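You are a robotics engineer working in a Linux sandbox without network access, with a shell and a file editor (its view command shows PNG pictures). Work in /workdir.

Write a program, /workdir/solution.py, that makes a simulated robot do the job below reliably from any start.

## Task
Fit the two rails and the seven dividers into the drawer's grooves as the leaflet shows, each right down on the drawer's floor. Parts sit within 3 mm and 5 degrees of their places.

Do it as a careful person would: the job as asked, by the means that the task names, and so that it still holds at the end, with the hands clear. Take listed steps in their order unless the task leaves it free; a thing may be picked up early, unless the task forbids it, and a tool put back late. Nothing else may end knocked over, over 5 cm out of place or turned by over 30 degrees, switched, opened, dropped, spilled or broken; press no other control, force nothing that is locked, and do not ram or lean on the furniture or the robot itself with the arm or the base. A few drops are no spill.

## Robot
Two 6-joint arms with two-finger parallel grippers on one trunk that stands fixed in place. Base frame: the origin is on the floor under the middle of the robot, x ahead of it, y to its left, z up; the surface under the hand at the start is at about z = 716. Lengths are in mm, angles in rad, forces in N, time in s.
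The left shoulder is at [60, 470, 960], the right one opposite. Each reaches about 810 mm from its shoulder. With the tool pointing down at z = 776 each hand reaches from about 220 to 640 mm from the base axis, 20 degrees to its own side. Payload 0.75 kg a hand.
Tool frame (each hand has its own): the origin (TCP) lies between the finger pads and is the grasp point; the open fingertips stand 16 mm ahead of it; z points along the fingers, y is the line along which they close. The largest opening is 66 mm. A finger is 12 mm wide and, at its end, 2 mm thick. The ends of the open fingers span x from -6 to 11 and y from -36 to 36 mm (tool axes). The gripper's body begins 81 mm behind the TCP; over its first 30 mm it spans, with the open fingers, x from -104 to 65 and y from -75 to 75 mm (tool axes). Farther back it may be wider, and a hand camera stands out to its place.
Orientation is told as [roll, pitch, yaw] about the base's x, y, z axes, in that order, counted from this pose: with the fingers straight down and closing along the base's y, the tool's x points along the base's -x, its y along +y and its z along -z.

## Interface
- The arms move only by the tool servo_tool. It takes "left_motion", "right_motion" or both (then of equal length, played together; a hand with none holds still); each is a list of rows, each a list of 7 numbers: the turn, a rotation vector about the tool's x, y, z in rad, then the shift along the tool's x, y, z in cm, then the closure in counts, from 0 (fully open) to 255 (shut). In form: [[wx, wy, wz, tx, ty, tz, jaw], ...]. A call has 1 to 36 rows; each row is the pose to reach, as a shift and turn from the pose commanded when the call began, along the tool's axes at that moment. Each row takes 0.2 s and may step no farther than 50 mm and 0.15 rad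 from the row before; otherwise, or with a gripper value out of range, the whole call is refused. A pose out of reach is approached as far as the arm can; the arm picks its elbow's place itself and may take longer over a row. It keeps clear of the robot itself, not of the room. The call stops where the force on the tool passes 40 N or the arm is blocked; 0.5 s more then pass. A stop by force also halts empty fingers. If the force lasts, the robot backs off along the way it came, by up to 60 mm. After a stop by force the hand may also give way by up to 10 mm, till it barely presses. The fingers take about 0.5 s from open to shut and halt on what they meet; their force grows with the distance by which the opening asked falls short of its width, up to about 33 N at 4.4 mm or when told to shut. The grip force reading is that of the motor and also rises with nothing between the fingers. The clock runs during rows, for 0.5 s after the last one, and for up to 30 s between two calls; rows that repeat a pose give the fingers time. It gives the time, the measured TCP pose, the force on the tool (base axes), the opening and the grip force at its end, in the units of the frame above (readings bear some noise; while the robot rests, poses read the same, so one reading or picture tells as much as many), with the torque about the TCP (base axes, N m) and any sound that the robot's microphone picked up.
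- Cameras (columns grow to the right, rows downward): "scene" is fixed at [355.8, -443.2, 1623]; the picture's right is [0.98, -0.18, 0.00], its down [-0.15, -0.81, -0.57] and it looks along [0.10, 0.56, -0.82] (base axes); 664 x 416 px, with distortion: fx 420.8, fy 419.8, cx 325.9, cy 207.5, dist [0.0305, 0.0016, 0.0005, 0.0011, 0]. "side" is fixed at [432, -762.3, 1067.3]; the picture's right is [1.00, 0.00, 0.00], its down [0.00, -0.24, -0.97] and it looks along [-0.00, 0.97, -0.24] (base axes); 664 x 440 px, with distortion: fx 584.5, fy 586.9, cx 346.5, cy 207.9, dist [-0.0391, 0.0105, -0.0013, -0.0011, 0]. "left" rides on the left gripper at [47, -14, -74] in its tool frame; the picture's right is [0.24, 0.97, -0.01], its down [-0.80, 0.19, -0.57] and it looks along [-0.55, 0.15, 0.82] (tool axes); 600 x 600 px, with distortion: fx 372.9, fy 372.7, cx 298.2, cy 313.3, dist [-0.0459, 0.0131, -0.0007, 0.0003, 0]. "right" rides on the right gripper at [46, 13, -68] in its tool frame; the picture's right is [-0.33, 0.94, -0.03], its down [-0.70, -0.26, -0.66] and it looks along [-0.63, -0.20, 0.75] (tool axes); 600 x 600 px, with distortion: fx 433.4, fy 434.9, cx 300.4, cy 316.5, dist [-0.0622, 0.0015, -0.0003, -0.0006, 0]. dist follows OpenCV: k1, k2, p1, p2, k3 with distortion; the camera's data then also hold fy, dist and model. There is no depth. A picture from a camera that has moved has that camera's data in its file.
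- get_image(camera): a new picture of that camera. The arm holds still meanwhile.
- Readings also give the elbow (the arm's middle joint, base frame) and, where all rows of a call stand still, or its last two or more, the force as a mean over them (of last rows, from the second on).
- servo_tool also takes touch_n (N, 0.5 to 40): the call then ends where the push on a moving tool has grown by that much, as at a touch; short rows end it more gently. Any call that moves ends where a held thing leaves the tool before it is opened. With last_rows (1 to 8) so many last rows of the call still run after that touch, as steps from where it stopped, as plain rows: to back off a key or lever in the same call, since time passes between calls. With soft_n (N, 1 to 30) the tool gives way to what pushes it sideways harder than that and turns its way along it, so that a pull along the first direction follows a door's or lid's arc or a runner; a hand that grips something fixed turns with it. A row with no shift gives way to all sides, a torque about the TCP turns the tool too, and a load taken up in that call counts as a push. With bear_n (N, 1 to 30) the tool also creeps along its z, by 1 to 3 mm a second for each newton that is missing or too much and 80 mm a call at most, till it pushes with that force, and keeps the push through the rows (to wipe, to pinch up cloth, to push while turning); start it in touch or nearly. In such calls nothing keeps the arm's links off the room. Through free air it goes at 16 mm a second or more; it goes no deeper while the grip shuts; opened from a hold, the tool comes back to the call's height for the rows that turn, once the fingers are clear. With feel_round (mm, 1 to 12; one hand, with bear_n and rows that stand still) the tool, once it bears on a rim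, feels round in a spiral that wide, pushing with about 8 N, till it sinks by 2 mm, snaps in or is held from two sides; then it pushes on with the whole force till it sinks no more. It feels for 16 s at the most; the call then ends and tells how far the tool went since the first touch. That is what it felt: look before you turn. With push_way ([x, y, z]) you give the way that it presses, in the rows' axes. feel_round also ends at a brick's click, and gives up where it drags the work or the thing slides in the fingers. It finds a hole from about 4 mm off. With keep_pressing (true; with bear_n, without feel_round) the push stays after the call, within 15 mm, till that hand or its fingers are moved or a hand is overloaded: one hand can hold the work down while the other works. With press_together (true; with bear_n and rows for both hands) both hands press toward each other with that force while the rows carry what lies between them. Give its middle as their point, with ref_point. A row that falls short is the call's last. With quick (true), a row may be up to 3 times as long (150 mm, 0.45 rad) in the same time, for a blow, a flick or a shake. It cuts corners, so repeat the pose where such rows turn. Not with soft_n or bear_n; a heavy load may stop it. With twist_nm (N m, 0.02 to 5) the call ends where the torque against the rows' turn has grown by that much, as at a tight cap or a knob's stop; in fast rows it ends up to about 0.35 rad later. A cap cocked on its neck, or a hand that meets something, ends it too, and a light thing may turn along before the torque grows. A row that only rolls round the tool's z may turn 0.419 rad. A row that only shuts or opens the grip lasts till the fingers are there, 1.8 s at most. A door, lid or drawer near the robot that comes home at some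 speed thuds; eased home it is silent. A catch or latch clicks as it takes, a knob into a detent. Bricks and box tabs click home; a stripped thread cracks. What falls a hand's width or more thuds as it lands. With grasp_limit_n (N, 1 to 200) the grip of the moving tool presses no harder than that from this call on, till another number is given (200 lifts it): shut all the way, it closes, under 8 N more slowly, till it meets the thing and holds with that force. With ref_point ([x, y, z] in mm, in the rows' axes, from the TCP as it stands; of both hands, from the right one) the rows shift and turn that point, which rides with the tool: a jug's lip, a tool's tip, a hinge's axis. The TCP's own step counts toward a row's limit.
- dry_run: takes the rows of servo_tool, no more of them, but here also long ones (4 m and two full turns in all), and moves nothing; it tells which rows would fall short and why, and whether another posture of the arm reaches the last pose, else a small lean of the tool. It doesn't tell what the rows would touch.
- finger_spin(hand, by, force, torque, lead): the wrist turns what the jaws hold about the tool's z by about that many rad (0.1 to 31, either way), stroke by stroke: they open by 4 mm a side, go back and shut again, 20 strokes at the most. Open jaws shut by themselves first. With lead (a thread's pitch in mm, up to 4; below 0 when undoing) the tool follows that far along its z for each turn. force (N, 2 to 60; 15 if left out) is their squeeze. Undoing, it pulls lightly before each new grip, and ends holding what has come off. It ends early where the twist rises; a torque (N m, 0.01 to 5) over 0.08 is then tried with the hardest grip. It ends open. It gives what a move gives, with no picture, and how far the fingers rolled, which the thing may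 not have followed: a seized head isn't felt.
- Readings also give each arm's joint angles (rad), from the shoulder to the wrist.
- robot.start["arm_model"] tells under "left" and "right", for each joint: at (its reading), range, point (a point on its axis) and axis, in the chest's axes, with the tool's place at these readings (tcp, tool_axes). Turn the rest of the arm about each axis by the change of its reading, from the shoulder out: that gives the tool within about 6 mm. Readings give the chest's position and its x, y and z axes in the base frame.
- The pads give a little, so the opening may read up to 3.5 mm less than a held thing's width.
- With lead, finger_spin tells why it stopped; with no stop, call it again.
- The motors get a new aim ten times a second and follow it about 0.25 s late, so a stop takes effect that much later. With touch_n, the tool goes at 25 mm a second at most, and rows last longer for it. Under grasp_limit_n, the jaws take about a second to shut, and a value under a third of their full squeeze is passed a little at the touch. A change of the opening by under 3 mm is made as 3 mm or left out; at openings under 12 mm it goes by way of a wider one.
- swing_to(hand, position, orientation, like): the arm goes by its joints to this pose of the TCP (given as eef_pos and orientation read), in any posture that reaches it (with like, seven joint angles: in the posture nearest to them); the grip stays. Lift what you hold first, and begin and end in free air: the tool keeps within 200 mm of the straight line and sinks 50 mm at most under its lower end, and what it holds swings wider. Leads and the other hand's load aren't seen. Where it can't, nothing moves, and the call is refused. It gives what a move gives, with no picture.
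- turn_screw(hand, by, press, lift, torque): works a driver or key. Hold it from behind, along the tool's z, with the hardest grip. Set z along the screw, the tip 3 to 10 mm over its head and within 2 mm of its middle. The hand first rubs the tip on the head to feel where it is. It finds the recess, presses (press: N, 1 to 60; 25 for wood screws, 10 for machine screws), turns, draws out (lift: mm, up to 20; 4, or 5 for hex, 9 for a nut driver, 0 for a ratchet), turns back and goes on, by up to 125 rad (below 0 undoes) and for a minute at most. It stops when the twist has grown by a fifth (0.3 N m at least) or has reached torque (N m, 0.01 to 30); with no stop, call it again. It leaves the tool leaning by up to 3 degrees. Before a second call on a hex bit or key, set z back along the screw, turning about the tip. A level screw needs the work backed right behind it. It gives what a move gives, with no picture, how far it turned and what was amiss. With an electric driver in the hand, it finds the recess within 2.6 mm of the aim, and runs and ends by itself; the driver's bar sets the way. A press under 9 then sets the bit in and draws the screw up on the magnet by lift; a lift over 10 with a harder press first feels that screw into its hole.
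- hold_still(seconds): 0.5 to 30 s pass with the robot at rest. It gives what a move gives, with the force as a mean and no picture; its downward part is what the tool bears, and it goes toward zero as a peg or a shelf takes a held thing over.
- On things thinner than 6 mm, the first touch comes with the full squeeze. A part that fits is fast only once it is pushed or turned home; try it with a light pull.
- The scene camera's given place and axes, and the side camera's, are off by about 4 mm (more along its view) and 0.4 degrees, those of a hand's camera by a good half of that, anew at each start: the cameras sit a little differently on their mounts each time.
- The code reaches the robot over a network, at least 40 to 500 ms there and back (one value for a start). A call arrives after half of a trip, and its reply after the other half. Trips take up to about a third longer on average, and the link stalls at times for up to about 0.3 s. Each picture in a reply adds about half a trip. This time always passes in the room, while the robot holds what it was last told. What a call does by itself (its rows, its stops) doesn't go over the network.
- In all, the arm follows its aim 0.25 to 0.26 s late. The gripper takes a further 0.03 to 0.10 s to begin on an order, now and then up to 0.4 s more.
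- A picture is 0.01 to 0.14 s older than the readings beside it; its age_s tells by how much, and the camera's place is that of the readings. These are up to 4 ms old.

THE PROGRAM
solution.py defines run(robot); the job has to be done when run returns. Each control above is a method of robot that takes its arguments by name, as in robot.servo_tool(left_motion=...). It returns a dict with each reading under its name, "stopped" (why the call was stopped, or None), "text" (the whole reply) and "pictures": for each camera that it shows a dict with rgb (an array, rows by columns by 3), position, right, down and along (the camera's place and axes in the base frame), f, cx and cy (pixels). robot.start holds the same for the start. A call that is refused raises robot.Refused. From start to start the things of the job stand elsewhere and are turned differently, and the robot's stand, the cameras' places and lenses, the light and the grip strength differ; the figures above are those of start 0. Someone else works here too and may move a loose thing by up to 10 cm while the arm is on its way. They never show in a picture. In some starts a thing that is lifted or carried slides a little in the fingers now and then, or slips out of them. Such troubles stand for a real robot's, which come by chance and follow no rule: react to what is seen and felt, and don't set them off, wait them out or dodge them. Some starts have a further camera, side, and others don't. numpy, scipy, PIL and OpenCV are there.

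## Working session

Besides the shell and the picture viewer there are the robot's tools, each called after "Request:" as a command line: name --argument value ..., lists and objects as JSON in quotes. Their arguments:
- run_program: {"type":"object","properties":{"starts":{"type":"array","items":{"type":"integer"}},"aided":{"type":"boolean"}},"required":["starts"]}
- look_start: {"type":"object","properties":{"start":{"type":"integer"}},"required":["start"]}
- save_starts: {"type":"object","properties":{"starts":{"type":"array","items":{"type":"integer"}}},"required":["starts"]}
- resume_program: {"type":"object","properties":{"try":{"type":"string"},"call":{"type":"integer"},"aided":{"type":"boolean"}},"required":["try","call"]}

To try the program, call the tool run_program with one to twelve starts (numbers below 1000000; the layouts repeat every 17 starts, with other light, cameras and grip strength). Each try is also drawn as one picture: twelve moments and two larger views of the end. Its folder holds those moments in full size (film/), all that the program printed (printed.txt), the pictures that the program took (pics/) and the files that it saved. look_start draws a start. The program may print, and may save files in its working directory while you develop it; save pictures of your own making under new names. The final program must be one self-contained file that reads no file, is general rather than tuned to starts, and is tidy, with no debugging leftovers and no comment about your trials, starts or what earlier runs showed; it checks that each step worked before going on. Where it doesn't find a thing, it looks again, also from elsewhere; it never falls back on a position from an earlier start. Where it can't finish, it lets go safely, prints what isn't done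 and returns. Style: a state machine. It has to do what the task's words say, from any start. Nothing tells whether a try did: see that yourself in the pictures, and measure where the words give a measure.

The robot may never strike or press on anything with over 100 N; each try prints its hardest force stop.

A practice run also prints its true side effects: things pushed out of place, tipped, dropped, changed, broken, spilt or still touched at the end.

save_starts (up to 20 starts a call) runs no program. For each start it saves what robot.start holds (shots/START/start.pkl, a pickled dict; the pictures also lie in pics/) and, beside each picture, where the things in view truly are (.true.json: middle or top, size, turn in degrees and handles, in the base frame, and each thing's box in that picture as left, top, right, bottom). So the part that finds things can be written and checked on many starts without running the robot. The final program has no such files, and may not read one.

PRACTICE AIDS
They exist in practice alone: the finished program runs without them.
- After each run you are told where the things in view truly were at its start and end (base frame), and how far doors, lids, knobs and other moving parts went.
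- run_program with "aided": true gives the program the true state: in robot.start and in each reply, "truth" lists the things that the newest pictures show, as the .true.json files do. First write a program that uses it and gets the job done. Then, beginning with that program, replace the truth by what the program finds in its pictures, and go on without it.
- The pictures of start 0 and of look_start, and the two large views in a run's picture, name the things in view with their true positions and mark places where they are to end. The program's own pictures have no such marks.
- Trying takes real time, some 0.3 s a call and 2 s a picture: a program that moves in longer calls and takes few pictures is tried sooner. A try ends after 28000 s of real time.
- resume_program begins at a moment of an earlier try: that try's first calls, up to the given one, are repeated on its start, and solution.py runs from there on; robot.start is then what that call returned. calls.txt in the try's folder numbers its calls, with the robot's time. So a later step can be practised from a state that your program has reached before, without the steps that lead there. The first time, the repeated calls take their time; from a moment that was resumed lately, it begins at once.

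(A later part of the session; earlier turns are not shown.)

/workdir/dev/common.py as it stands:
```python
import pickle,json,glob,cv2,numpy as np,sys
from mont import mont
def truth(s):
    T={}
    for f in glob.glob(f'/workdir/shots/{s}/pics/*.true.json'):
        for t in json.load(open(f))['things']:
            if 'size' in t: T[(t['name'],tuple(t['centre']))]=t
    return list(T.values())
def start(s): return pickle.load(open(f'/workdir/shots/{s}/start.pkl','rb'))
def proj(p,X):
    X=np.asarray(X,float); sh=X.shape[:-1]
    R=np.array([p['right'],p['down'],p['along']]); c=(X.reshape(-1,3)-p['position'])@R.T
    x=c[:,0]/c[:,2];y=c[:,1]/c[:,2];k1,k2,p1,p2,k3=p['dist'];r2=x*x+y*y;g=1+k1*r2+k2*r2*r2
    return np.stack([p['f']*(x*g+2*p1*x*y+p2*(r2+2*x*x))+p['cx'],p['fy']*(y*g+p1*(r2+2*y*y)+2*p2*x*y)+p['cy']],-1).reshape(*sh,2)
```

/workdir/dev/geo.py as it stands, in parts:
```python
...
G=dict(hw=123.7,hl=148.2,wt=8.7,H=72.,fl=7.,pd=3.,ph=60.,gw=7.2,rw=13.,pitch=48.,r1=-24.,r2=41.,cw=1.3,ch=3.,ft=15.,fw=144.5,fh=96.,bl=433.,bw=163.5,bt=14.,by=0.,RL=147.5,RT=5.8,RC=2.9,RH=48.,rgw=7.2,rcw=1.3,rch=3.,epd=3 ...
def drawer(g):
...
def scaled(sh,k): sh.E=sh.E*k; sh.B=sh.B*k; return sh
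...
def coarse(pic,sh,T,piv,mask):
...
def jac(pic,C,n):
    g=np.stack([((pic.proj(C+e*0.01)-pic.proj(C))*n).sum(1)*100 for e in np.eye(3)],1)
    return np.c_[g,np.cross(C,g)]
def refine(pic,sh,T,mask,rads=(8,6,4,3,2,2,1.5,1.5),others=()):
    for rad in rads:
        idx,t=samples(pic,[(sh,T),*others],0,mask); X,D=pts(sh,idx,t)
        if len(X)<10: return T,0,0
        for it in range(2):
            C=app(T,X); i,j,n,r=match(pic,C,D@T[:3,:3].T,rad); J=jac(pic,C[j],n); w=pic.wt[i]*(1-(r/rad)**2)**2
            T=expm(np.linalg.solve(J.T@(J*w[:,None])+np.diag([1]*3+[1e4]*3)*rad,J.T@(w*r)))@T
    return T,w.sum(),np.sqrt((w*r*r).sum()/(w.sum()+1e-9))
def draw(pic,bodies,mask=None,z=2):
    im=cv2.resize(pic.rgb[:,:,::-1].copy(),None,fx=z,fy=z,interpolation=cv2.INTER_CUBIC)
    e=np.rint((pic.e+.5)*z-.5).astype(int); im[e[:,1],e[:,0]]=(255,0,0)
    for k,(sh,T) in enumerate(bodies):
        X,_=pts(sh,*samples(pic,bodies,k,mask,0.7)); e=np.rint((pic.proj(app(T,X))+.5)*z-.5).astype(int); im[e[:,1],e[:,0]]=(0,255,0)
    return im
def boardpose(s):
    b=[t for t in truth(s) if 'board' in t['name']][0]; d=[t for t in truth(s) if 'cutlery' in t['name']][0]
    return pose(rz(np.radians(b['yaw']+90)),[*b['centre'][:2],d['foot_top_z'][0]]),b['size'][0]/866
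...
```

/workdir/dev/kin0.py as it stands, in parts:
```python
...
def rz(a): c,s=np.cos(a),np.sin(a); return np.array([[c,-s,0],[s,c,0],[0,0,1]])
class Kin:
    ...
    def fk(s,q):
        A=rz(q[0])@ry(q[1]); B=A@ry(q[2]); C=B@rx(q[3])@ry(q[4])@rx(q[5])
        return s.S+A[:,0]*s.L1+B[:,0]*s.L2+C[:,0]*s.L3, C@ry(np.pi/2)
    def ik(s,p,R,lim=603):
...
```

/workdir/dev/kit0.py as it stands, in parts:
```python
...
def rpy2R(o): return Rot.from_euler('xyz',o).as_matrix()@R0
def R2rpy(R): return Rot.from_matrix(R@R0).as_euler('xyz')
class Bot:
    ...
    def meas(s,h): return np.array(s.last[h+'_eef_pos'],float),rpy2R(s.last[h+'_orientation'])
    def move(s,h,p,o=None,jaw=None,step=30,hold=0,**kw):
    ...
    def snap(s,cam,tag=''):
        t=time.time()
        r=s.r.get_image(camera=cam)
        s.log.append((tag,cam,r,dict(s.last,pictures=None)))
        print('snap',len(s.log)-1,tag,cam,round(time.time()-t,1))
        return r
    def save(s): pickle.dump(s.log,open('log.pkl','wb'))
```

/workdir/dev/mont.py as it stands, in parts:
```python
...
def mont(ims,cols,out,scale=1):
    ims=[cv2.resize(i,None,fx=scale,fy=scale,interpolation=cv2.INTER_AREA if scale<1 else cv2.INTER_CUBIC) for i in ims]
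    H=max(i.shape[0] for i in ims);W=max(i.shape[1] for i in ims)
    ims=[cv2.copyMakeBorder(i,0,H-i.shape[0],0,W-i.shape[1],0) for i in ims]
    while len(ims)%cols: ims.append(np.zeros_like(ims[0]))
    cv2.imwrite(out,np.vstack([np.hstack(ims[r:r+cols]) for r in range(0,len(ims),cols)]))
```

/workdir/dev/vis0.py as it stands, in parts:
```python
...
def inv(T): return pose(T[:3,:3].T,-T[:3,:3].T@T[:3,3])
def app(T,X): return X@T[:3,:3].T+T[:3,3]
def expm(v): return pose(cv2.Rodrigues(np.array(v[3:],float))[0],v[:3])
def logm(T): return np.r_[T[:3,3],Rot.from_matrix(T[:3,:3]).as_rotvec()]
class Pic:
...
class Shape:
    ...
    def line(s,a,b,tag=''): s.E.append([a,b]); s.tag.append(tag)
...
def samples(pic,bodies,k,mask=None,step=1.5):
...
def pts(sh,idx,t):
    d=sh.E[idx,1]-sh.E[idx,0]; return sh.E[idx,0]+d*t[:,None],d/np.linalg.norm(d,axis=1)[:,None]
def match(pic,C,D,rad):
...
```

View /workdir/view/a.png

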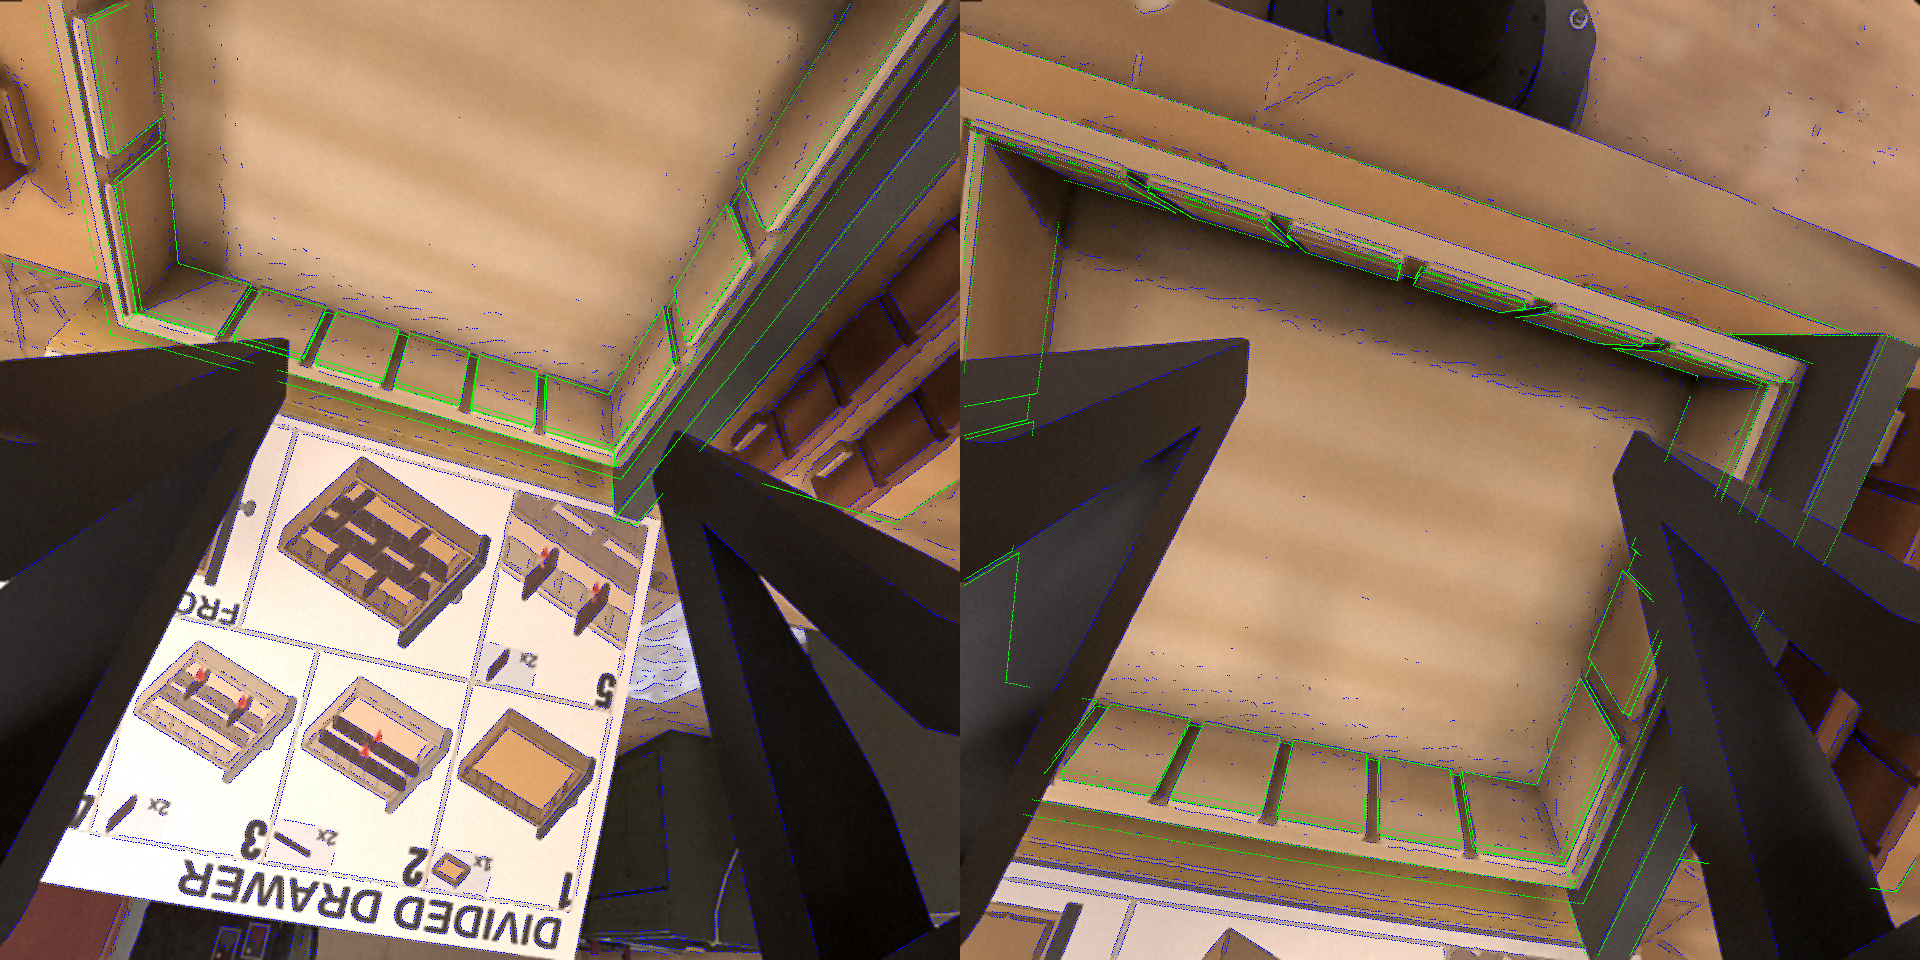

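```bash
cd /workdir; cat dev/kit0.py dev/kin0.py > solution.py; cat >> solution.py <<'EOF'
def run(robot):
    b=Bot(robot); K={h:Kin(robot.start['arm_model'][h],None) for h in('left','right')}
    bd=[t for t in robot.start['truth'] if 'board' in t['name']][0]; c=np.array(bd['centre']); Y=np.radians(bd['yaw']+90); B=rz(Y)
    rng=np.random.default_rng(int(c[0]))
    def pathok(h,p,R):
        p0,Ra=b.cmd[h]; w=Rot.from_matrix(Ra.T@R).as_rotvec(); qp=None
        for t in np.linspace(0,1,25):
            q=K[h].ik(p0+(p-p0)*t,Ra@Rot.from_rotvec(w*t).as_matrix(),598)
            if q is None or not(0.35<q[4]<2.05) or abs(q[3])>2.6 or abs(q[5])>2.8 or q[2]>2.4: return False
            if qp is not None and abs(q-qp).max()>0.5: return False
            qp=q
        return True
    b.move('right',[300,-450,1020],[0,0,0])
    for h in('left','right'):
        pic=robot.start['pictures'][h]; Rs=rpy2R(robot.start[h+'_orientation']); al=Rs.T@pic['along']; cp=Rs.T@(pic['position']-robot.start[h+'_eef_pos'])
        n=0
        for tr in range(200000):
            o=[rng.uniform(-.6,.6),rng.uniform(-.5,.6),rng.uniform(-2,2)]; R=rpy2R(o)
            p=c+B@[rng.uniform(-50,50),rng.uniform(-70,70),30]-R@al*rng.uniform(240,400)-R@cp
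            l=B.T@(p-c)
            if l[2]<150 or l[0]>40 or (p[0]<300 and p[2]<900) or (R@al)[2]>-0.6 or not pathok(h,p,R): continue
            r=b.move(h,p,o,step=40)
            if np.linalg.norm(b.meas(h)[0]-p)>25: print(r['text']); b.save(); return
            b.snap(h,str(list(K[h].ik(p,R).round(5).tolist()))); n+=1
            if n%2==0:
                q=K[h].ik(p,R)+rng.choice([-1,1],6)*0.035; p2,R2=K[h].fk(q)
                if pathok(h,p2,R2): b.move(h,p2,R2rpy(R2)); b.snap(h,str(q.round(5).tolist()))
            if n==16: break
        for j in(60,120,160,190,210,230,255,0):
            b.move(h,b.cmd[h][0],jaw=j,hold=2); b.snap(h,'jaw')
        if h=='left':
            p=np.array([300,400,1020.]); 
            print(robot.swing_to(hand=h,position=[300,400,1020],orientation=[0,0,0])['text'])
    b.save()
EOF
```

```text
(no output)
```

Request:
run_program --starts '[9,2,14,5]' --aided true

```text
start 9: the program ran to its end; ended at 179 s after 130 calls; force stops 0; side effects: none; picture: runs/005_start9/film.png
truly, at the start (base frame, mm): grooved rail middle [351.0, 292.0, 754.0], turned -176.0 degrees; grooved rail middle [341.0, 369.0, 754.0], turned 169.0 degrees; long divider middle [305.0, -195.0, 754.0], turned 94.0 degrees; long divider middle [308.0, -246.0, 754.0], turned 94.0 degrees; short divider middle [448.0, -186.0, 754.0], turned 94.0 degrees; short divider middle [452.0, -236.0, 754.0], turned 94.0 degrees; short divider middle [447.0, -266.0, 754.0], turned 111.0 degrees; medium divider middle [311.0, -297.0, 754.0], turned 94.0 degrees; medium divider middle [315.0, -348.0, 754.0], turned 94.0 degrees; cutlery drawer middle [367.0, 59.0, 777.0], turned -86.0 degrees; drawer job board middle [368.0, 37.0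, 730.0], turned -86.0 degrees; drawer leaflet middle [640.0, 81.0, 920.0], turned -86.0 degrees; drawer leaflet riser middle [642.0, 81.0, 752.0], turned -86.0 degrees
truly, at the end (base frame, mm): grooved rail middle [351.0, 292.0, 754.0], turned -176.0 degrees; grooved rail middle [341.0, 369.0, 754.0], turned 169.0 degrees; long divider middle [305.0, -195.0, 754.0], turned 94.0 degrees; long divider middle [308.0, -246.0, 754.0], turned 94.0 degrees; short divider middle [448.0, -186.0, 754.0], turned 94.0 degrees; short divider middle [452.0, -236.0, 754.0], turned 94.0 degrees; short divider middle [447.0, -266.0, 754.0], turned 111.0 degrees; medium divider middle [311.0, -297.0, 754.0], turned 94.0 degrees; medium divider middle [315.0, -348.0, 754.0], turned 94.0 degrees; cutlery drawer middle [367.0, 59.0, 777.0], turned -86.0 degrees; drawer job board middle [368.0, 37.0, 730.0], turned -86.0 degrees; drawer leaflet middle [640.0, 81.0, 920.0], turned -86.0 degrees
6   0.537 -0.187] err [-0.1 -2.3 -5.9] [-0.018 -0.016  0.01 ] F [-4.5, -7.1, -0.1] w 65.9 stop None t 153.6 pics [] 1.8
snap 51 [0.96037, -0.86683, 1.2311, 0.82142, 0.99397, 0.91305] right 1.0
right cmd [290.   27.8 944.3] [ 0.55   0.508 -0.264] err [  3.4   0.8 -13. ] [-0.02  -0.002  0.009] F [5.5, 7.7, -1.5] w 65.9 stop None t 154.9 pics [] 0.6
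snap 52 [0.92537, -0.90183, 1.2661, 0.78642, 0.95897, 0.94805] right 0.8
right cmd [291.  -19.9 946.7] [0.226 0.24  0.069] err [ 1.8 -3.  -3.4] [-0.012 -0.009 -0.012] F [-6.0, -6.9, 0.0] w 65.9 stop None t 157.4 pics [] 1.4
snap 53 [0.9694, -0.85523, 1.03976, 0.33452, 1.36442, 0.86234] right 0.9
right cmd [ 310.5 -115.   965.7] [0.005 0.222 1.532] err [ 2.5 -2.8 -6.4] [-0.015 -0.002 -0.012] F [5.2, 8.0, 0.8] w 65.9 stop None t 161.8 pics [] 2.3
snap 54 [1.0053, -0.9557, 1.12047, -0.10673, 1.60056, -0.51913] right 1.0
right cmd [ 292.2 -102.4  990.7] [0.023 0.173 1.598] err [  1.7  -4.  -10.2] [-0.038  0.002 -0.01 ] F [0.0, 0.0, -3.5] w 65.9 stop None t 163.2 pics [] 0.7
snap 55 [1.0403, -0.9907, 1.08547, -0.07173, 1.63556, -0.55413] right 0.7
right cmd [ 292.2 -102.4  990.7] [0.023 0.173 1.598] err [ 2.2 -2.4 -7.3] [-0.023 -0.005 -0.009] F [4.0, 6.5, -0.2] w 49.9 stop None t 164.9 pics [] 0.7
snap 56 jaw right 0.8
right cmd [ 292.2 -102.4  990.7] [0.023 0.173 1.598] err [ 2.2 -2.4 -7.2] [-0.023 -0.008 -0.006] F [2.8, 3.1, -0.5] w 35.1 stop None t 166.8 pics [] 0.9
snap 57 jaw right 0.7
right cmd [ 292.2 -102.4  990.7] [0.023 0.173 1.598] err [ 2.2 -2.3 -7.2] [-0.023 -0.009 -0.005] F [3.0, 2.4, -1.2] w 25.0 stop None t 168.7 pics [] 0.9
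snap 58 jaw right 0.7
right cmd [ 292.2 -102.4  990.7] [0.023 0.173 1.598] err [ 1.9 -2.2 -7.2] [-0.023 -0.009 -0.005] F [0.5, 1.9, -2.0] w 17.2 stop None t 170.5 pics [] 0.9
snap 59 jaw right 1.0
right cmd [ 292.2 -102.4  990.7] [0.023 0.173 1.598] err [ 1.7 -2.1 -7.2] [-0.023 -0.007 -0.005] F [1.5, 2.3, -2.1] w 12.1 stop None t 172.4 pics [] 0.9
snap 60 jaw right 0.7
right cmd [ 292.2 -102.4  990.7] [0.023 0.173 1.598] err [ 1.5 -2.2 -6.9] [-0.022 -0.007 -0.004] F [1.7, 1.9, -1.7] w 5.9 stop None t 174.3 pics [] 0.8
snap 61 jaw right 0.7
right cmd [ 292.2 -102.4  990.7] [0.023 0.173 1.598] err [ 1.3 -2.1 -6.9] [-0.023 -0.005 -0.005] F [1.2, 1.2, -1.1] w 0.0 stop None t 176.2 pics [] 0.8
snap 62 jaw right 0.7
right cmd [ 292.2 -102.4  990.7] [0.023 0.173 1.598] err [ 1.7 -2.3 -6.9] [-0.023 -0.007 -0.001] F [2.2, 2.3, -1.5] w 65.9 stop None t 178.3 pics [] 1.0
snap 63 jaw right 0.8

start 2: the program ran to its end; ended at 167 s after 130 calls; force stops 0; side effects: none; picture: runs/005_start2/film.png
truly, at the start (base frame, mm): grooved rail middle [425.0, 308.0, 764.0], turned 178.0 degrees; grooved rail middle [411.0, 388.0, 764.0], turned 158.0 degrees; long divider middle [328.0, -171.0, 764.0], turned 88.0 degrees; long divider middle [326.0, -222.0, 764.0], turned 88.0 degrees; short divider middle [472.0, -176.0, 764.0], turned -92.0 degrees; short divider middle [470.0, -227.0, 764.0], turned 88.0 degrees; short divider middle [477.0, -293.0, 764.0], turned 88.0 degrees; medium divider middle [324.0, -273.0, 764.0], turned 88.0 degrees; medium divider middle [307.0, -307.0, 764.0], turned 99.0 degrees; cutlery drawer middle [416.0, 75.0, 788.0], turned -92.0 degrees; drawer job board middle [415.0, 53.0, 740.0], turned -92.0 degrees; drawer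 leaflet middle [687.0, 43.0, 930.0], turned -92.0 degrees; drawer leaflet riser middle [688.0, 43.0, 762.0], turned -92.0 degrees
truly, at the end (base frame, mm): grooved rail middle [425.0, 308.0, 764.0], turned 178.0 degrees; grooved rail middle [411.0, 388.0, 764.0], turned 158.0 degrees; long divider middle [328.0, -171.0, 764.0], turned 88.0 degrees; long divider middle [326.0, -222.0, 764.0], turned 88.0 degrees; short divider middle [472.0, -176.0, 764.0], turned -92.0 degrees; short divider middle [470.0, -227.0, 764.0], turned 88.0 degrees; short divider middle [477.0, -293.0, 764.0], turned 88.0 degrees; medium divider middle [324.0, -273.0, 764.0], turned 88.0 degrees; medium divider middle [307.0, -307.0, 764.0], turned 99.0 degrees; cutlery drawer middle [416.0, 75.0, 788.0], turned -92.0 degrees; drawer job board middle [415.0, 53.0, 740.0], turned -92.0 degrees; drawer leaflet middle [687.0, 43.0, 930.0], turned -92.0 degrees; drawer leaflet riser middle [688.0, 43.0, 762.0], turned -92.0 degrees
.166 -0.093] err [ 1.  -5.5 -6.1] [-0.025 -0.012  0.006] F [-2.7, -9.3, -0.5] w 66.1 stop None t 141.1 pics [] 2.6
snap 51 [1.22322, -0.7791, 1.02748, -0.12389, 1.1025, 1.34405] right 0.9
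right cmd [285.8  14.2 877. ] [ 0.068 -0.174 -0.068] err [0.7 0.9 0.5] [ 0.001 -0.013 -0.   ] F [0.8, 1.4, 2.0] w 66.1 stop None t 142.6 pics [] 0.7
snap 52 [1.18822, -0.7441, 1.06248, -0.15889, 1.1375, 1.30905] right 0.7
right cmd [377.6 -64.2 896.7] [ 0.087 -0.153  1.175] err [-2.2 -1.9 -8.9] [-0.028  0.003 -0.005] F [-2.8, -3.2, -1.8] w 66.1 stop None t 146.3 pics [] 1.9
snap 53 [0.85623, -0.8317, 1.14584, 0.14383, 1.14208, -0.37738] right 0.7
right cmd [311.  -16.4 922.6] [ 0.243  0.025 -0.092] err [  3.5  -3.  -12.3] [-0.032 -0.001  0.007] F [3.8, 4.3, -2.6] w 66.1 stop None t 150.1 pics [] 1.9
snap 54 [1.01566, -0.90464, 1.18849, 0.1467, 1.08373, 1.05553] right 0.9
right cmd [287.8  -9.2 895.5] [ 0.227  0.061 -0.04 ] err [ 3.4 -0.8  2.2] [-0.003 -0.019 -0.004] F [0.9, 1.0, 2.0] w 66.1 stop None t 151.6 pics [] 0.7
snap 55 [1.05066, -0.86964, 1.22349, 0.1817, 1.04873, 1.02053] right 0.7
right cmd [287.8  -9.2 895.5] [ 0.227  0.061 -0.04 ] err [ 2.7 -2.1 -1. ] [-0.014 -0.015 -0.003] F [-2.3, -4.1, 0.4] w 50.1 stop None t 153.5 pics [] 0.9
snap 56 jaw right 0.7
right cmd [287.8  -9.2 895.5] [ 0.227  0.061 -0.04 ] err [ 2.4 -2.1 -0.9] [-0.013 -0.015 -0.001] F [-0.8, -2.8, 1.1] w 35.0 stop None t 155.4 pics [] 0.8
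snap 57 jaw right 0.7
right cmd [287.8  -9.2 895.5] [ 0.227  0.061 -0.04 ] err [ 2.4 -2.1 -0.9] [-0.013 -0.015 -0.001] F [-1.5, -2.7, 0.3] w 24.9 stop None t 157.3 pics [] 0.9
snap 58 jaw right 0.9
right cmd [287.8  -9.2 895.5] [ 0.227  0.061 -0.04 ] err [ 2.4 -2.1 -0.9] [-0.013 -0.015 -0.001] F [-0.5, -2.9, 0.7] w 17.1 stop None t 159.2 pics [] 0.8
snap 59 jaw right 0.9
right cmd [287.8  -9.2 895.5] [ 0.227  0.061 -0.04 ] err [ 2.4 -2.1 -0.9] [-0.013 -0.015 -0.001] F [-1.8, -2.7, 0.2] w 12.0 stop None t 161.1 pics [] 0.8
snap 60 jaw right 0.7
right cmd [287.8  -9.2 895.5] [ 0.227  0.061 -0.04 ] err [ 2.4 -2.1 -0.9] [-0.013 -0.015 -0.001] F [-2.2, -2.3, 1.3] w 5.9 stop None t 162.8 pics [] 0.8
snap 61 jaw right 0.7
right cmd [287.8  -9.2 895.5] [ 0.227  0.061 -0.04 ] err [ 2.4 -2.1 -0.9] [-0.013 -0.015 -0.001] F [-1.1, -3.1, -0.1] w 0.0 stop None t 164.7 pics [] 0.9
snap 62 jaw right 0.7
right cmd [287.8  -9.2 895.5] [ 0.227  0.061 -0.04 ] err [ 2.4 -2.1 -0.9] [-0.013 -0.015 -0.001] F [-1.7, -2.6, 0.2] w 65.8 stop None t 166.8 pics [] 1.0
snap 63 jaw right 0.7

start 14: the program ran to its end; ended at 148 s after 130 calls; force stops 0; side effects: none; picture: runs/005_start14/film.png
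truly, at the start (base frame, mm): grooved rail middle [633.0, 227.0, 756.0], turned 167.0 degrees; grooved rail middle [650.0, 299.0, 756.0], turned 167.0 degrees; long divider middle [413.0, -268.0, 756.0], turned 82.0 degrees; long divider middle [419.0, -306.0, 756.0], turned 77.0 degrees; short divider middle [581.0, -289.0, 756.0], turned 77.0 degrees; short divider middle [567.0, -319.0, 756.0], turned 77.0 degrees; short divider middle [577.0, -375.0, 756.0], turned 87.0 degrees; medium divider middle [412.0, -342.0, 756.0], turned 71.0 degrees; medium divider middle [379.0, -390.0, 756.0], turned 81.0 degrees; cutlery drawer middle [575.0, -15.0, 780.0], turned -103.0 degrees; drawer job board middle [570.0, -37.0, 730.0], turned -103.0 degrees; work light switch middle [121.0, -636.0, 1063.0], turned to 25.0 degrees (shut -25.0, open 25.0); work light middle [139.0, -625.0, 885.0], turned -57.0 degrees
truly, at the end (base frame, mm): grooved rail middle [633.0, 227.0, 756.0], turned 167.0 degrees; grooved rail middle [650.0, 299.0, 756.0], turned 167.0 degrees; long divider middle [413.0, -268.0, 756.0], turned 82.0 degrees; long divider middle [419.0, -306.0, 756.0], turned 77.0 degrees; short divider middle [581.0, -289.0, 756.0], turned 77.0 degrees; short divider middle [567.0, -319.0, 756.0], turned 77.0 degrees; short divider middle [577.0, -375.0, 756.0], turned 87.0 degrees; medium divider middle [412.0, -342.0, 756.0], turned 71.0 degrees; medium divider middle [379.0, -390.0, 756.0], turned 81.0 degrees; drawer job board middle [570.0, -37.0, 730.0], turned -103.0 degrees; cutlery drawer middle [575.0, -15.0, 780.0], turned -103.0 degrees; drawer leaflet middle [834.0, -100.0, 919.0], turned -103.0 degrees; drawer leaflet riser middle [835.0, -101.0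, 751.0], turned -103.0 degrees
truly, parts that move: work light switch turns from -25 (shut) to 25 (open) degrees: 25 at the start, 25 to 25 on the way, 25 at the end; work light battery release button slides from 0 (shut) to 3 (open) mm: -0 at the start, -0 to -0 on the way, -0 at the end
 0.9] w 65.9 stop None t 129.3 pics [] 1.7
snap 51 [0.49672, -0.46861, 0.62886, 0.60436, 1.48377, -0.49804] right 0.6
right cmd [ 511.  -113.4  898.8] [ 0.603 -0.209  0.766] err [  0.8  -2.3 -14.8] [-0.027  0.013  0.01 ] F [13.9, 5.6, -1.8] w 65.9 stop None t 130.2 pics [] 0.5
snap 52 [0.46172, -0.50361, 0.66386, 0.63936, 1.44877, -0.46304] right 0.6
right cmd [ 534.4 -154.6  932.1] [ 0.099 -0.244  1.278] err [  2.9  -2.2 -13.5] [-0.016  0.021 -0.011] F [13.6, 7.2, 0.2] w 65.9 stop None t 132.4 pics [] 1.1
snap 53 [0.50281, -0.6272, 0.67562, 0.24394, 1.42157, -0.81206] right 0.6
right cmd [ 503.7 -184.4  926.5] [ 0.082 -0.211  1.59 ] err [  1.2   0.8 -11.1] [-0.014  0.017 -0.004] F [10.8, 5.7, 0.5] w 65.9 stop None t 134.0 pics [] 0.8
snap 54 [0.48738, -0.74384, 0.89773, 0.22855, 1.39952, -1.14846] right 0.9
right cmd [ 477.7 -170.   935.9] [ 0.121 -0.232  1.653] err [  3.5  -2.8 -11.1] [-0.02   0.011 -0.007] F [7.8, 4.7, -0.8] w 65.9 stop None t 135.2 pics [] 0.6
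snap 55 [0.52238, -0.77884, 0.93273, 0.26355, 1.43452, -1.18346] right 0.6
right cmd [ 477.7 -170.   935.9] [ 0.121 -0.232  1.653] err [  3.   -3.2 -10.9] [-0.022  0.015 -0.006] F [6.9, 3.2, -1.3] w 49.9 stop None t 136.8 pics [] 0.8
snap 56 jaw right 0.7
right cmd [ 477.7 -170.   935.9] [ 0.121 -0.232  1.653] err [  3.7  -2.5 -10.9] [-0.018  0.01  -0.007] F [10.9, 5.5, 0.5] w 35.1 stop None t 138.2 pics [] 0.7
snap 57 jaw right 0.6
right cmd [ 477.7 -170.   935.9] [ 0.121 -0.232  1.653] err [  3.1  -3.2 -10.9] [-0.02   0.013 -0.006] F [7.3, 3.3, -1.4] w 25.0 stop None t 139.8 pics [] 0.8
snap 58 jaw right 0.7
right cmd [ 477.7 -170.   935.9] [ 0.121 -0.232  1.653] err [  2.6  -3.4 -10.9] [-0.022  0.015 -0.006] F [5.6, 3.5, -0.4] w 17.2 stop None t 141.4 pics [] 0.8
snap 59 jaw right 0.9
right cmd [ 477.7 -170.   935.9] [ 0.121 -0.232  1.653] err [  3.6  -2.9 -11. ] [-0.018  0.01  -0.007] F [10.3, 5.3, 0.6] w 12.1 stop None t 143.0 pics [] 0.8
snap 60 jaw right 0.7
right cmd [ 477.7 -170.   935.9] [ 0.121 -0.232  1.653] err [  2.7  -3.4 -11. ] [-0.022  0.015 -0.006] F [4.0, 2.1, -1.9] w 5.9 stop None t 144.6 pics [] 0.8
snap 61 jaw right 0.7
right cmd [ 477.7 -170.   935.9] [ 0.121 -0.232  1.653] err [  3.2  -3.1 -11. ] [-0.02   0.011 -0.003] F [9.3, 4.7, -1.1] w 0.0 stop None t 146.2 pics [] 0.8
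snap 62 jaw right 0.6
right cmd [ 477.7 -170.   935.9] [ 0.121 -0.232  1.653] err [  2.7  -3.4 -10.9] [-0.02   0.013 -0.004] F [6.7, 4.0, -1.3] w 65.9 stop None t 148.0 pics [] 0.9
snap 63 jaw right 0.6

start 5: the program ran to its end; ended at 149 s after 130 calls; force stops 0; side effects: none; picture: runs/005_start5/film.png
truly, at the start (base frame, mm): grooved rail middle [499.0, 299.0, 759.0], turned -19.0 degrees; grooved rail middle [517.0, 362.0, 759.0], turned 176.0 degrees; long divider middle [398.0, -246.0, 759.0], turned 76.0 degrees; long divider middle [388.0, -278.0, 759.0], turned 86.0 degrees; short divider middle [545.0, -234.0, 759.0], turned 86.0 degrees; short divider middle [542.0, -289.0, 759.0], turned 86.0 degrees; short divider middle [534.0, -364.0, 759.0], turned 74.0 degrees; medium divider middle [384.0, -333.0, 759.0], turned 86.0 degrees; medium divider middle [366.0, -405.0, 759.0], turned 85.0 degrees; cutlery drawer middle [494.0, 37.0, 784.0], turned -94.0 degrees; drawer job board middle [493.0, 14.0, 733.0], turned -94.0 degrees; work light switch middle [148.0, -650.0, 1066.0], turned to 25.0 degrees (shut -25.0, open 25.0); drawer leaflet middle [764.0, -5.0, 922.0], turned -94.0 degrees
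truly, at the end (base frame, mm): grooved rail middle [499.0, 299.0, 759.0], turned -19.0 degrees; grooved rail middle [517.0, 362.0, 759.0], turned 176.0 degrees; long divider middle [398.0, -246.0, 759.0], turned 76.0 degrees; long divider middle [388.0, -278.0, 759.0], turned 86.0 degrees; short divider middle [545.0, -234.0, 759.0], turned 86.0 degrees; short divider middle [542.0, -289.0, 759.0], turned 86.0 degrees; short divider middle [534.0, -364.0, 759.0], turned 74.0 degrees; medium divider middle [384.0, -333.0, 759.0], turned 86.0 degrees; medium divider middle [366.0, -405.0, 759.0], turned 85.0 degrees; cutlery drawer middle [494.0, 37.0, 784.0], turned -94.0 degrees; drawer job board middle [493.0, 14.0, 733.0], turned -94.0 degrees; drawer leaflet middle [764.0, -5.0, 922.0], turned -94.0 degrees; drawer leaflet riser middle [765.0, -5.0, 754.0], turned -94.0 degrees
truly, parts that move: work light switch turns from -25 (shut) to 25 (open) degrees: 25 at the start, 25 to 25 on the way, 25 at the end; work light battery release button slides from 0 (shut) to 3 (open) mm: -0 at the start, -0 to -0 on the way, -0 at the end
94] err [ 2.1 -1.5 -9.5] [-0.018  0.009 -0.016] F [8.3, 9.8, 0.3] w 66.0 stop None t 129.8 pics [] 1.6
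snap 51 [0.93404, -0.70821, 0.84951, -0.22106, 1.56689, -0.05952] right 0.7
right cmd [ 413.5 -106.6  953.4] [-0.246  0.125  0.983] err [ -3.6   0.9 -13.1] [-0.027  0.022  0.   ] F [0.2, 0.9, -3.6] w 66.0 stop None t 131.0 pics [] 0.6
snap 52 [0.89904, -0.74321, 0.81451, -0.25606, 1.60189, -0.09452] right 0.6
right cmd [400.9 -82.6 955.4] [ 0.098 -0.037  1.143] err [ -0.1   0.8 -10. ] [-0.027  0.008 -0.   ] F [5.0, 5.7, -0.3] w 66.0 stop None t 132.8 pics [] 0.9
snap 53 [0.80872, -0.78725, 0.86261, 0.10472, 1.49277, -0.34422] right 0.6
right cmd [429.7 -80.5 901.1] [-0.002  0.157  0.472] err [-2.4  2.5 -0.6] [-0.005  0.003  0.013] F [-9.0, -9.3, -1.4] w 66.0 stop None t 134.9 pics [] 1.1
snap 54 [0.79361, -0.50991, 0.54628, 0.04826, 1.68405, 0.32304] right 0.8
right cmd [439.5 -87.6 930.9] [0.048 0.133 0.481] err [ -0.3   1.  -14.9] [-0.029  0.02  -0.003] F [2.5, 2.8, -2.5] w 66.0 stop None t 136.1 pics [] 0.6
snap 55 [0.75861, -0.54491, 0.51128, 0.08326, 1.71905, 0.28804] right 0.6
right cmd [439.5 -87.6 930.9] [0.048 0.133 0.481] err [ -0.6   1.6 -14.5] [-0.025  0.022 -0.001] F [5.1, 5.0, -2.1] w 50.0 stop None t 137.7 pics [] 0.8
snap 56 jaw right 0.7
right cmd [439.5 -87.6 930.9] [0.048 0.133 0.481] err [ -0.5   1.7 -11.2] [-0.025  0.02  -0.001] F [-2.0, -2.1, -3.0] w 35.0 stop None t 139.2 pics [] 0.9
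snap 57 jaw right 0.7
right cmd [439.5 -87.6 930.9] [0.048 0.133 0.481] err [ -0.4   1.8 -11.2] [-0.023  0.021  0.   ] F [0.6, 2.6, -1.5] w 25.0 stop None t 140.8 pics [] 0.7
snap 58 jaw right 0.6
right cmd [439.5 -87.6 930.9] [0.048 0.133 0.481] err [ -0.3   1.8 -11.2] [-0.022  0.02   0.002] F [0.5, 1.5, -1.8] w 17.0 stop None t 142.3 pics [] 0.8
snap 59 jaw right 0.8
right cmd [439.5 -87.6 930.9] [0.048 0.133 0.481] err [ -0.3   1.9 -11.2] [-0.022  0.02   0.002] F [0.0, 1.5, -1.7] w 12.0 stop None t 143.9 pics [] 0.8
snap 60 jaw right 0.7
right cmd [439.5 -87.6 930.9] [0.048 0.133 0.481] err [  0.1   2.2 -11.1] [-0.02   0.017  0.001] F [6.3, 5.7, 0.2] w 6.0 stop None t 145.7 pics [] 0.9
snap 61 jaw right 0.9
right cmd [439.5 -87.6 930.9] [0.048 0.133 0.481] err [  0.4   2.6 -11.4] [-0.019  0.015  0.003] F [10.8, 11.8, 0.5] w 0.0 stop None t 147.2 pics [] 0.9
snap 62 jaw right 0.9
right cmd [439.5 -87.6 930.9] [0.048 0.133 0.481] err [  0.6   2.4 -10.1] [-0.018  0.014  0.003] F [7.7, 8.1, 1.0] w 66.0 stop None t 149.0 pics [] 0.9
snap 63 jaw right 0.7
```

```bash
ls /workdir/runs
```

```text
002_start0
003_start0
004_start9
005_start14
005_start2
005_start5
005_start9
```

```bash
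cd /workdir; cat > dev/fit1.py <<'EOF'
from geo import *
from multiprocessing import Pool
G.update(H=66.,ph=66.,eph=66.,wt=8.,hl=148.2,fl=6)
def job(a):
    s,h=a; L=[l for l in pickle.load(open(f'runs/005_start{s}/log.pkl','rb')) if l[1]==h and l[0]!='jaw']
    mx=np.max([cv2.GaussianBlur(l[2]['pictures'][h]['rgb'][:,:,0].astype(np.float32)-l[2]['pictures'][h]['rgb'][:,:,2]*0.6,(0,0),1) for l in L],0)
    m=cv2.dilate((mx<np.percentile(mx,80)*0.45).astype(np.uint8),np.ones((9,9)))>0
    W,sc=boardpose(s); sh=scaled(drawer(G),sc); out=[]; E=np.eye(4)
    pics=[Pic(l[2]['pictures'][h]) for l in L]
    for rnd in range(2):
        out=[]
        for l,pic in zip(L,pics):
            T=coarse(pic,sh,E@inv(pic.T)@W,None,m); pic.maps={}; T,a,b=refine(pic,sh,T,m)
            out.append(dict(s=s,h=h,pic=pic,T=T,w=a,rms=b,mask=m,sc=sc,W=W,rd=l[3],qc=np.array(eval(l[0])),e=logm(T@inv(inv(pic.T)@W))))
        E=expm(np.median([o['e'] for o in out],0))
    print(s,h,np.round([o['w'] for o in out]).astype(int),np.median([o['e'] for o in out],0).round(3))
    return out
if __name__=='__main__':
    D=sum(Pool(2).map(job,[(s,h) for s in(9,2,14,5) for h in('left','right')]),[])
    pickle.dump(D,open('dev/D.pkl','wb'))
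    mont([draw(o['pic'],[(scaled(drawer(G),o['sc']),o['T'])],o['mask'],1) for o in D[3::32]],3,'view/a.png')
EOF
export OMP_NUM_THREADS=1 OPENBLAS_NUM_THREADS=1; time python3 dev/fit1.py
```

```text
9 right [2748 2750 2566 3432 3695 3531 2867 2572 2849 2206 1309 2409 3059 2376
 2568 3266 2810 2609 1883 2701 3167 3284 3135 2822] [-1.631  0.379  4.669  0.012 -0.068 -0.017]
2 left [2493 2488 2469 2677 2415 2158 2851 2541 2449 2695 2302 2018 2430 2667
 2379 2623 2923 2738 2550 2706 2944 2812 3562 3553] [-3.293  0.575 -2.462  0.017  0.026 -0.053]
14 left [2143 2563 2726 2980 2012 1915 2567 1938 2169 2193 3043 2910 2872 2622
 2648 2167 2858 3343 2047 2552 2929 1988 2064 1672] [ 3.630e-01  3.503e+00 -4.225e+00 -1.300e-02 -2.000e-03  1.300e-02]
5 left [1920 2945 2432 1902 2873 2484 1761 2609 2331 1261 2516 2317 1799 2276
 2098 2463 2518 2207 2127 1932 2438 3049 3170 3008] [-4.479 -9.209  0.844 -0.049 -0.014  0.05 ]
9 left [3345 2656 2686 2369 2424 2185 3230 2902 2758 2466 2520 3034 1046 2799
 2882 2770 3072 3294 2734 1897 1631 1798 2597 2493] [ 1.103e+00 -1.293e+00  4.138e+00 -3.000e-03  1.000e-03  8.000e-03]
2 right [2295 2618 2559 2481 2297 2103 2376 1891 1897 2544 2105 2070 2338 2512
 2506 2295 2305 1719 2166 2378 2004 1936 1552 2293] [-6.425e+00  3.503e+00  5.577e+00  2.200e-02  5.000e-03 -8.900e-02]
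14 right [2108 2229 2268 2849 1666 1723 2730 2302 2706 2413 2223 2430 2503 2582
 2275 1957 1990 1947 2367 2108 1930 2467 2159 2123] [-0.097  0.022 -2.884  0.016  0.016  0.031]
5 right [2520 2168 2168 2305 1997 2142 2131 2896 2232 2982 1717 1559 2367 2854
 2503 3026 2663 2627 2641 2660 2717 2273 2450 2501] [ 4.26  -0.888  1.354 -0.023 -0.014 -0.011]
real	4m1.954s
user	7m25.177s
sys	0m26.520s
```

View /workdir/view/a.png

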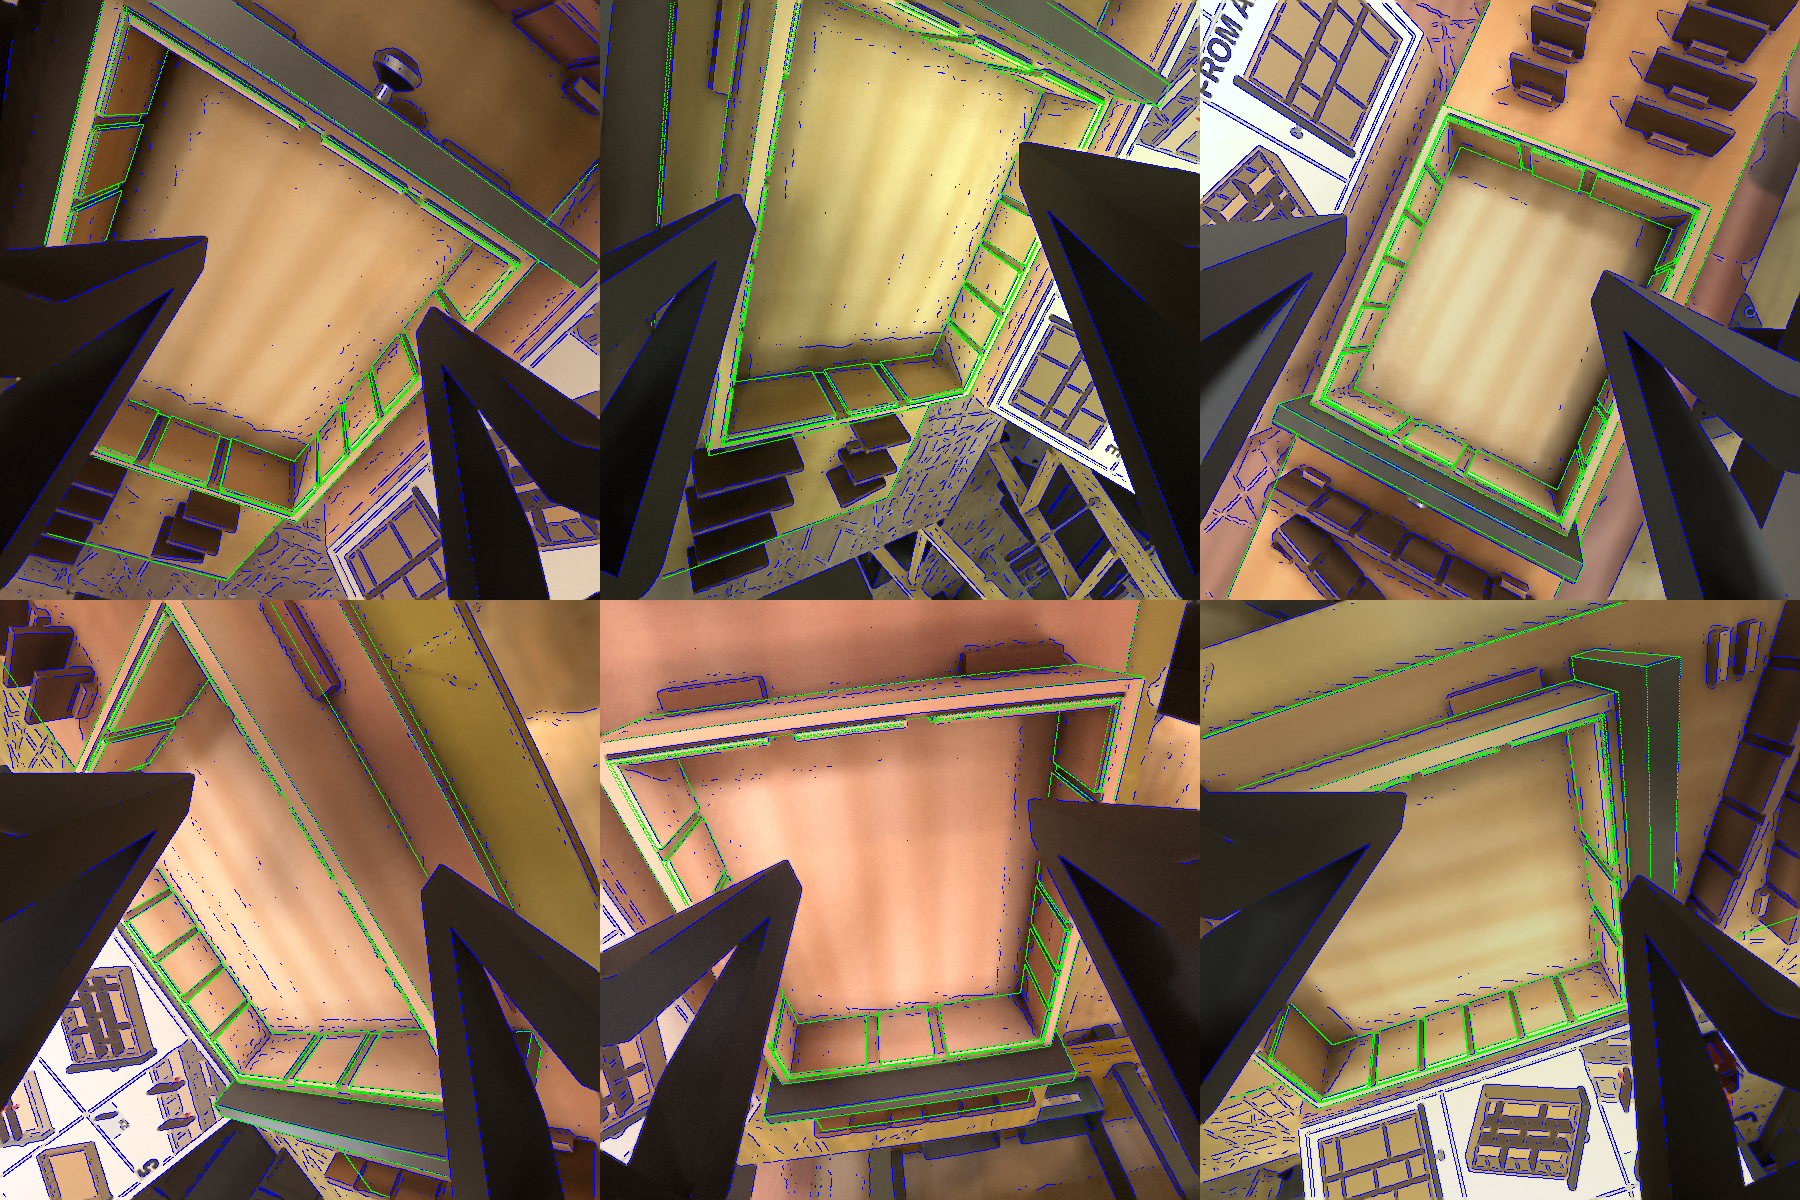

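```bash
cd /workdir; cat > dev/fit2.py <<'EOF'
from geo import *
import geo
def ba(D,G,make,free,rads,key='T',verbose=True,others=lambda o:[]):
    for rad in rads:
        sh=make(G); dE=[(make({**G,k:G[k]+0.01}).E-sh.E)*100 for k in free]
        A=np.eye(len(free))*3; b=np.zeros(len(free)); keep=[]; tot=0;ss=0
        for o in D:
            pic,T,sc=o['pic'],o[key],o['sc']; s2=Shape(); s2.E=sh.E*sc; s2.B=sh.B*sc
            idx,t=samples(pic,[(s2,T)]+others(o),0,o['mask'],2); X,Dd=pts(s2,idx,t); C=app(T,X)
            if len(X)<10: keep.append(None); continue
            i,j,n,r=match(pic,C,Dd@T[:3,:3].T,rad); J=jac(pic,C[j],n); w=pic.wt[i]*(1-(r/rad)**2)**2
            g=J[:,:3]@T[:3,:3]*sc
            Jg=np.stack([(g*(d[idx[j],0]*(1-t[j,None])+d[idx[j],1]*t[j,None])).sum(1) for d in dE],1)
            Hi=np.linalg.inv(J.T@(J*w[:,None])+np.diag([1]*3+[1e4]*3)); Hg=J.T@(Jg*w[:,None]); bp=J.T@(w*r)
            A+=Jg.T@(Jg*w[:,None])-Hg.T@Hi@Hg; b+=Jg.T@(w*r)-Hg.T@Hi@bp; keep.append((Hi,Hg,bp)); tot+=w.sum(); ss+=(w*r*r).sum(); o['w']=w.sum(); o['cov']=Hi
        x=np.linalg.solve(A,b)*1.3
        for k,v in zip(free,x): G[k]+=v
        for o,kp in zip(D,keep):
            if kp: Hi,Hg,bp=kp; o[key]=expm(Hi@(bp*1.3-Hg@x))@o[key]
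    print(rad,round(tot),round(np.sqrt(ss/tot),3),{k:round(float(G[k]),2) for k in free})
def tomo(D,axis,ra,rb,res,key='T',span=(-110,110)):
    o1,o2=[k for k in range(3) if k!=axis]; A=np.arange(*ra,res); B=np.arange(*rb,res); acc=np.zeros((len(B),len(A)),np.float32)
    for o in D:
        pic,T=o['pic'],inv(o[key]); K=np.array([[pic.f[0],0,pic.c[0]],[0,pic.f[1],pic.c[1]],[0,0,1]])
        if 'rays' not in o:
            ray=lambda e:np.c_[cv2.undistortPoints(e[:,None],K,pic.k)[:,0],np.ones(len(e))]
            o['rays']=ray(pic.e),ray(pic.e+pic.n[:,::-1]*[1,-1])
        r,r2=[v@T[:3,:3].T for v in o['rays']]; n=np.cross(r,r2); n/=np.linalg.norm(n,axis=1)[:,None]; c=T[:3,3]/o['sc']
        m=np.array([np.mean(ra),np.mean(rb)])-c[[o1,o2]]; q=r[:,[o1,o2]]; t=q@m/(q*q).sum(1); al=c[axis]+t*r[:,axis]
        ok=(abs(n[:,axis])<0.06)&(np.linalg.norm(q*t[:,None]-m,axis=1)<(ra[1]-ra[0])*.75)&(al>span[0])&(al<span[1])&(t>0)
        if ok.sum()<3: continue
        a0=np.arctan2(m[1],m[0]); ang=(np.arctan2(q[ok,1],q[ok,0])-a0+np.pi)%(2*np.pi)-np.pi
        h=np.histogram(ang,2000,(-.4,.4))[0].astype(np.float32); h=cv2.GaussianBlur(h[None],(0,0),1.)[0]
        g=(np.arctan2(B[:,None]-c[o2],A[None]-c[o1])-a0+np.pi)%(2*np.pi)-np.pi
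        acc+=np.interp(g,np.linspace(-.4,.4,2000),h)
    im=cv2.applyColorMap((acc[::-1]/(acc.max()+1e-9)*255).astype(np.uint8),cv2.COLORMAP_INFERNO)
    for v in np.arange(np.ceil(ra[0]/5)*5,ra[1],5): x=int((v-ra[0])/res); cv2.line(im,(x,0),(x,8),(255,255,255)); cv2.putText(im,str(int(v)),(x-12,22),0,.4,(255,255,255))
    for v in np.arange(np.ceil(rb[0]/5)*5,rb[1],5): y=int((rb[1]-v)/res); cv2.line(im,(0,y),(8,y),(255,255,255)); cv2.putText(im,str(int(v)),(10,y+4),0,.4,(255,255,255))
    return im
if __name__=='__main__':
    D=pickle.load(open('dev/D.pkl','rb')); G.update(H=66.,ph=66.,eph=66.,wt=8.,hl=148.2,fl=6)
    free='hw hl wt H fl pd ph gw rw pitch r1 r2 ft fw fh bw bl bt epd eph'.split()
    free.remove('bw')
    ba(D[::3],G,drawer,free,[4,4,3,3,3,2,2,2]); ba(D[::3],G,drawer,free+['cw','ch'],[1.5]*6)
    pickle.dump((G,D),open('dev/D2.pkl','wb')); D=D[::3]
    mont([tomo(D,1,(-140,-110),(50,80),.06),tomo(D,1,(110,140),(50,80),.06),tomo(D,0,(-165,-135),(50,80),.06),tomo(D,0,(135,165),(50,80),.06)],4,'view/a.png')
EOF
export OMP_NUM_THREADS=1 OPENBLAS_NUM_THREADS=1; time python3 dev/fit2.py
```

```text
2 205208 0.369 {'hw': 124.16, 'hl': 148.54, 'wt': 7.64, 'H': 67.81, 'fl': 9.82, 'pd': 3.8, 'ph': 69.15, 'gw': 6.52, 'rw': 11.96, 'pitch': 48.17, 'r1': -24.09, 'r2': 41.33, 'ft': 17.69, 'fw': 143.97, 'fh': 96.39, 'bl': 433.57, 'bt': 13.45, 'epd': 4.21, 'eph': 69.17}
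1.5 195808 0.299 {'hw': 124.02, 'hl': 148.43, 'wt': 7.75, 'H': 67.85, 'fl': 9.77, 'pd': 3.6, 'ph': 69.03, 'gw': 6.53, 'rw': 11.97, 'pitch': 48.18, 'r1': -24.05, 'r2': 41.43, 'ft': 17.88, 'fw': 143.92, 'fh': 96.35, 'bl': 433.42, 'bt': 13.54, 'epd': 4.03, 'eph': 68.99, 'cw': 0.99, 'ch': 2.88}
real	0m33.751s
user	0m30.146s
sys	0m3.367s
```

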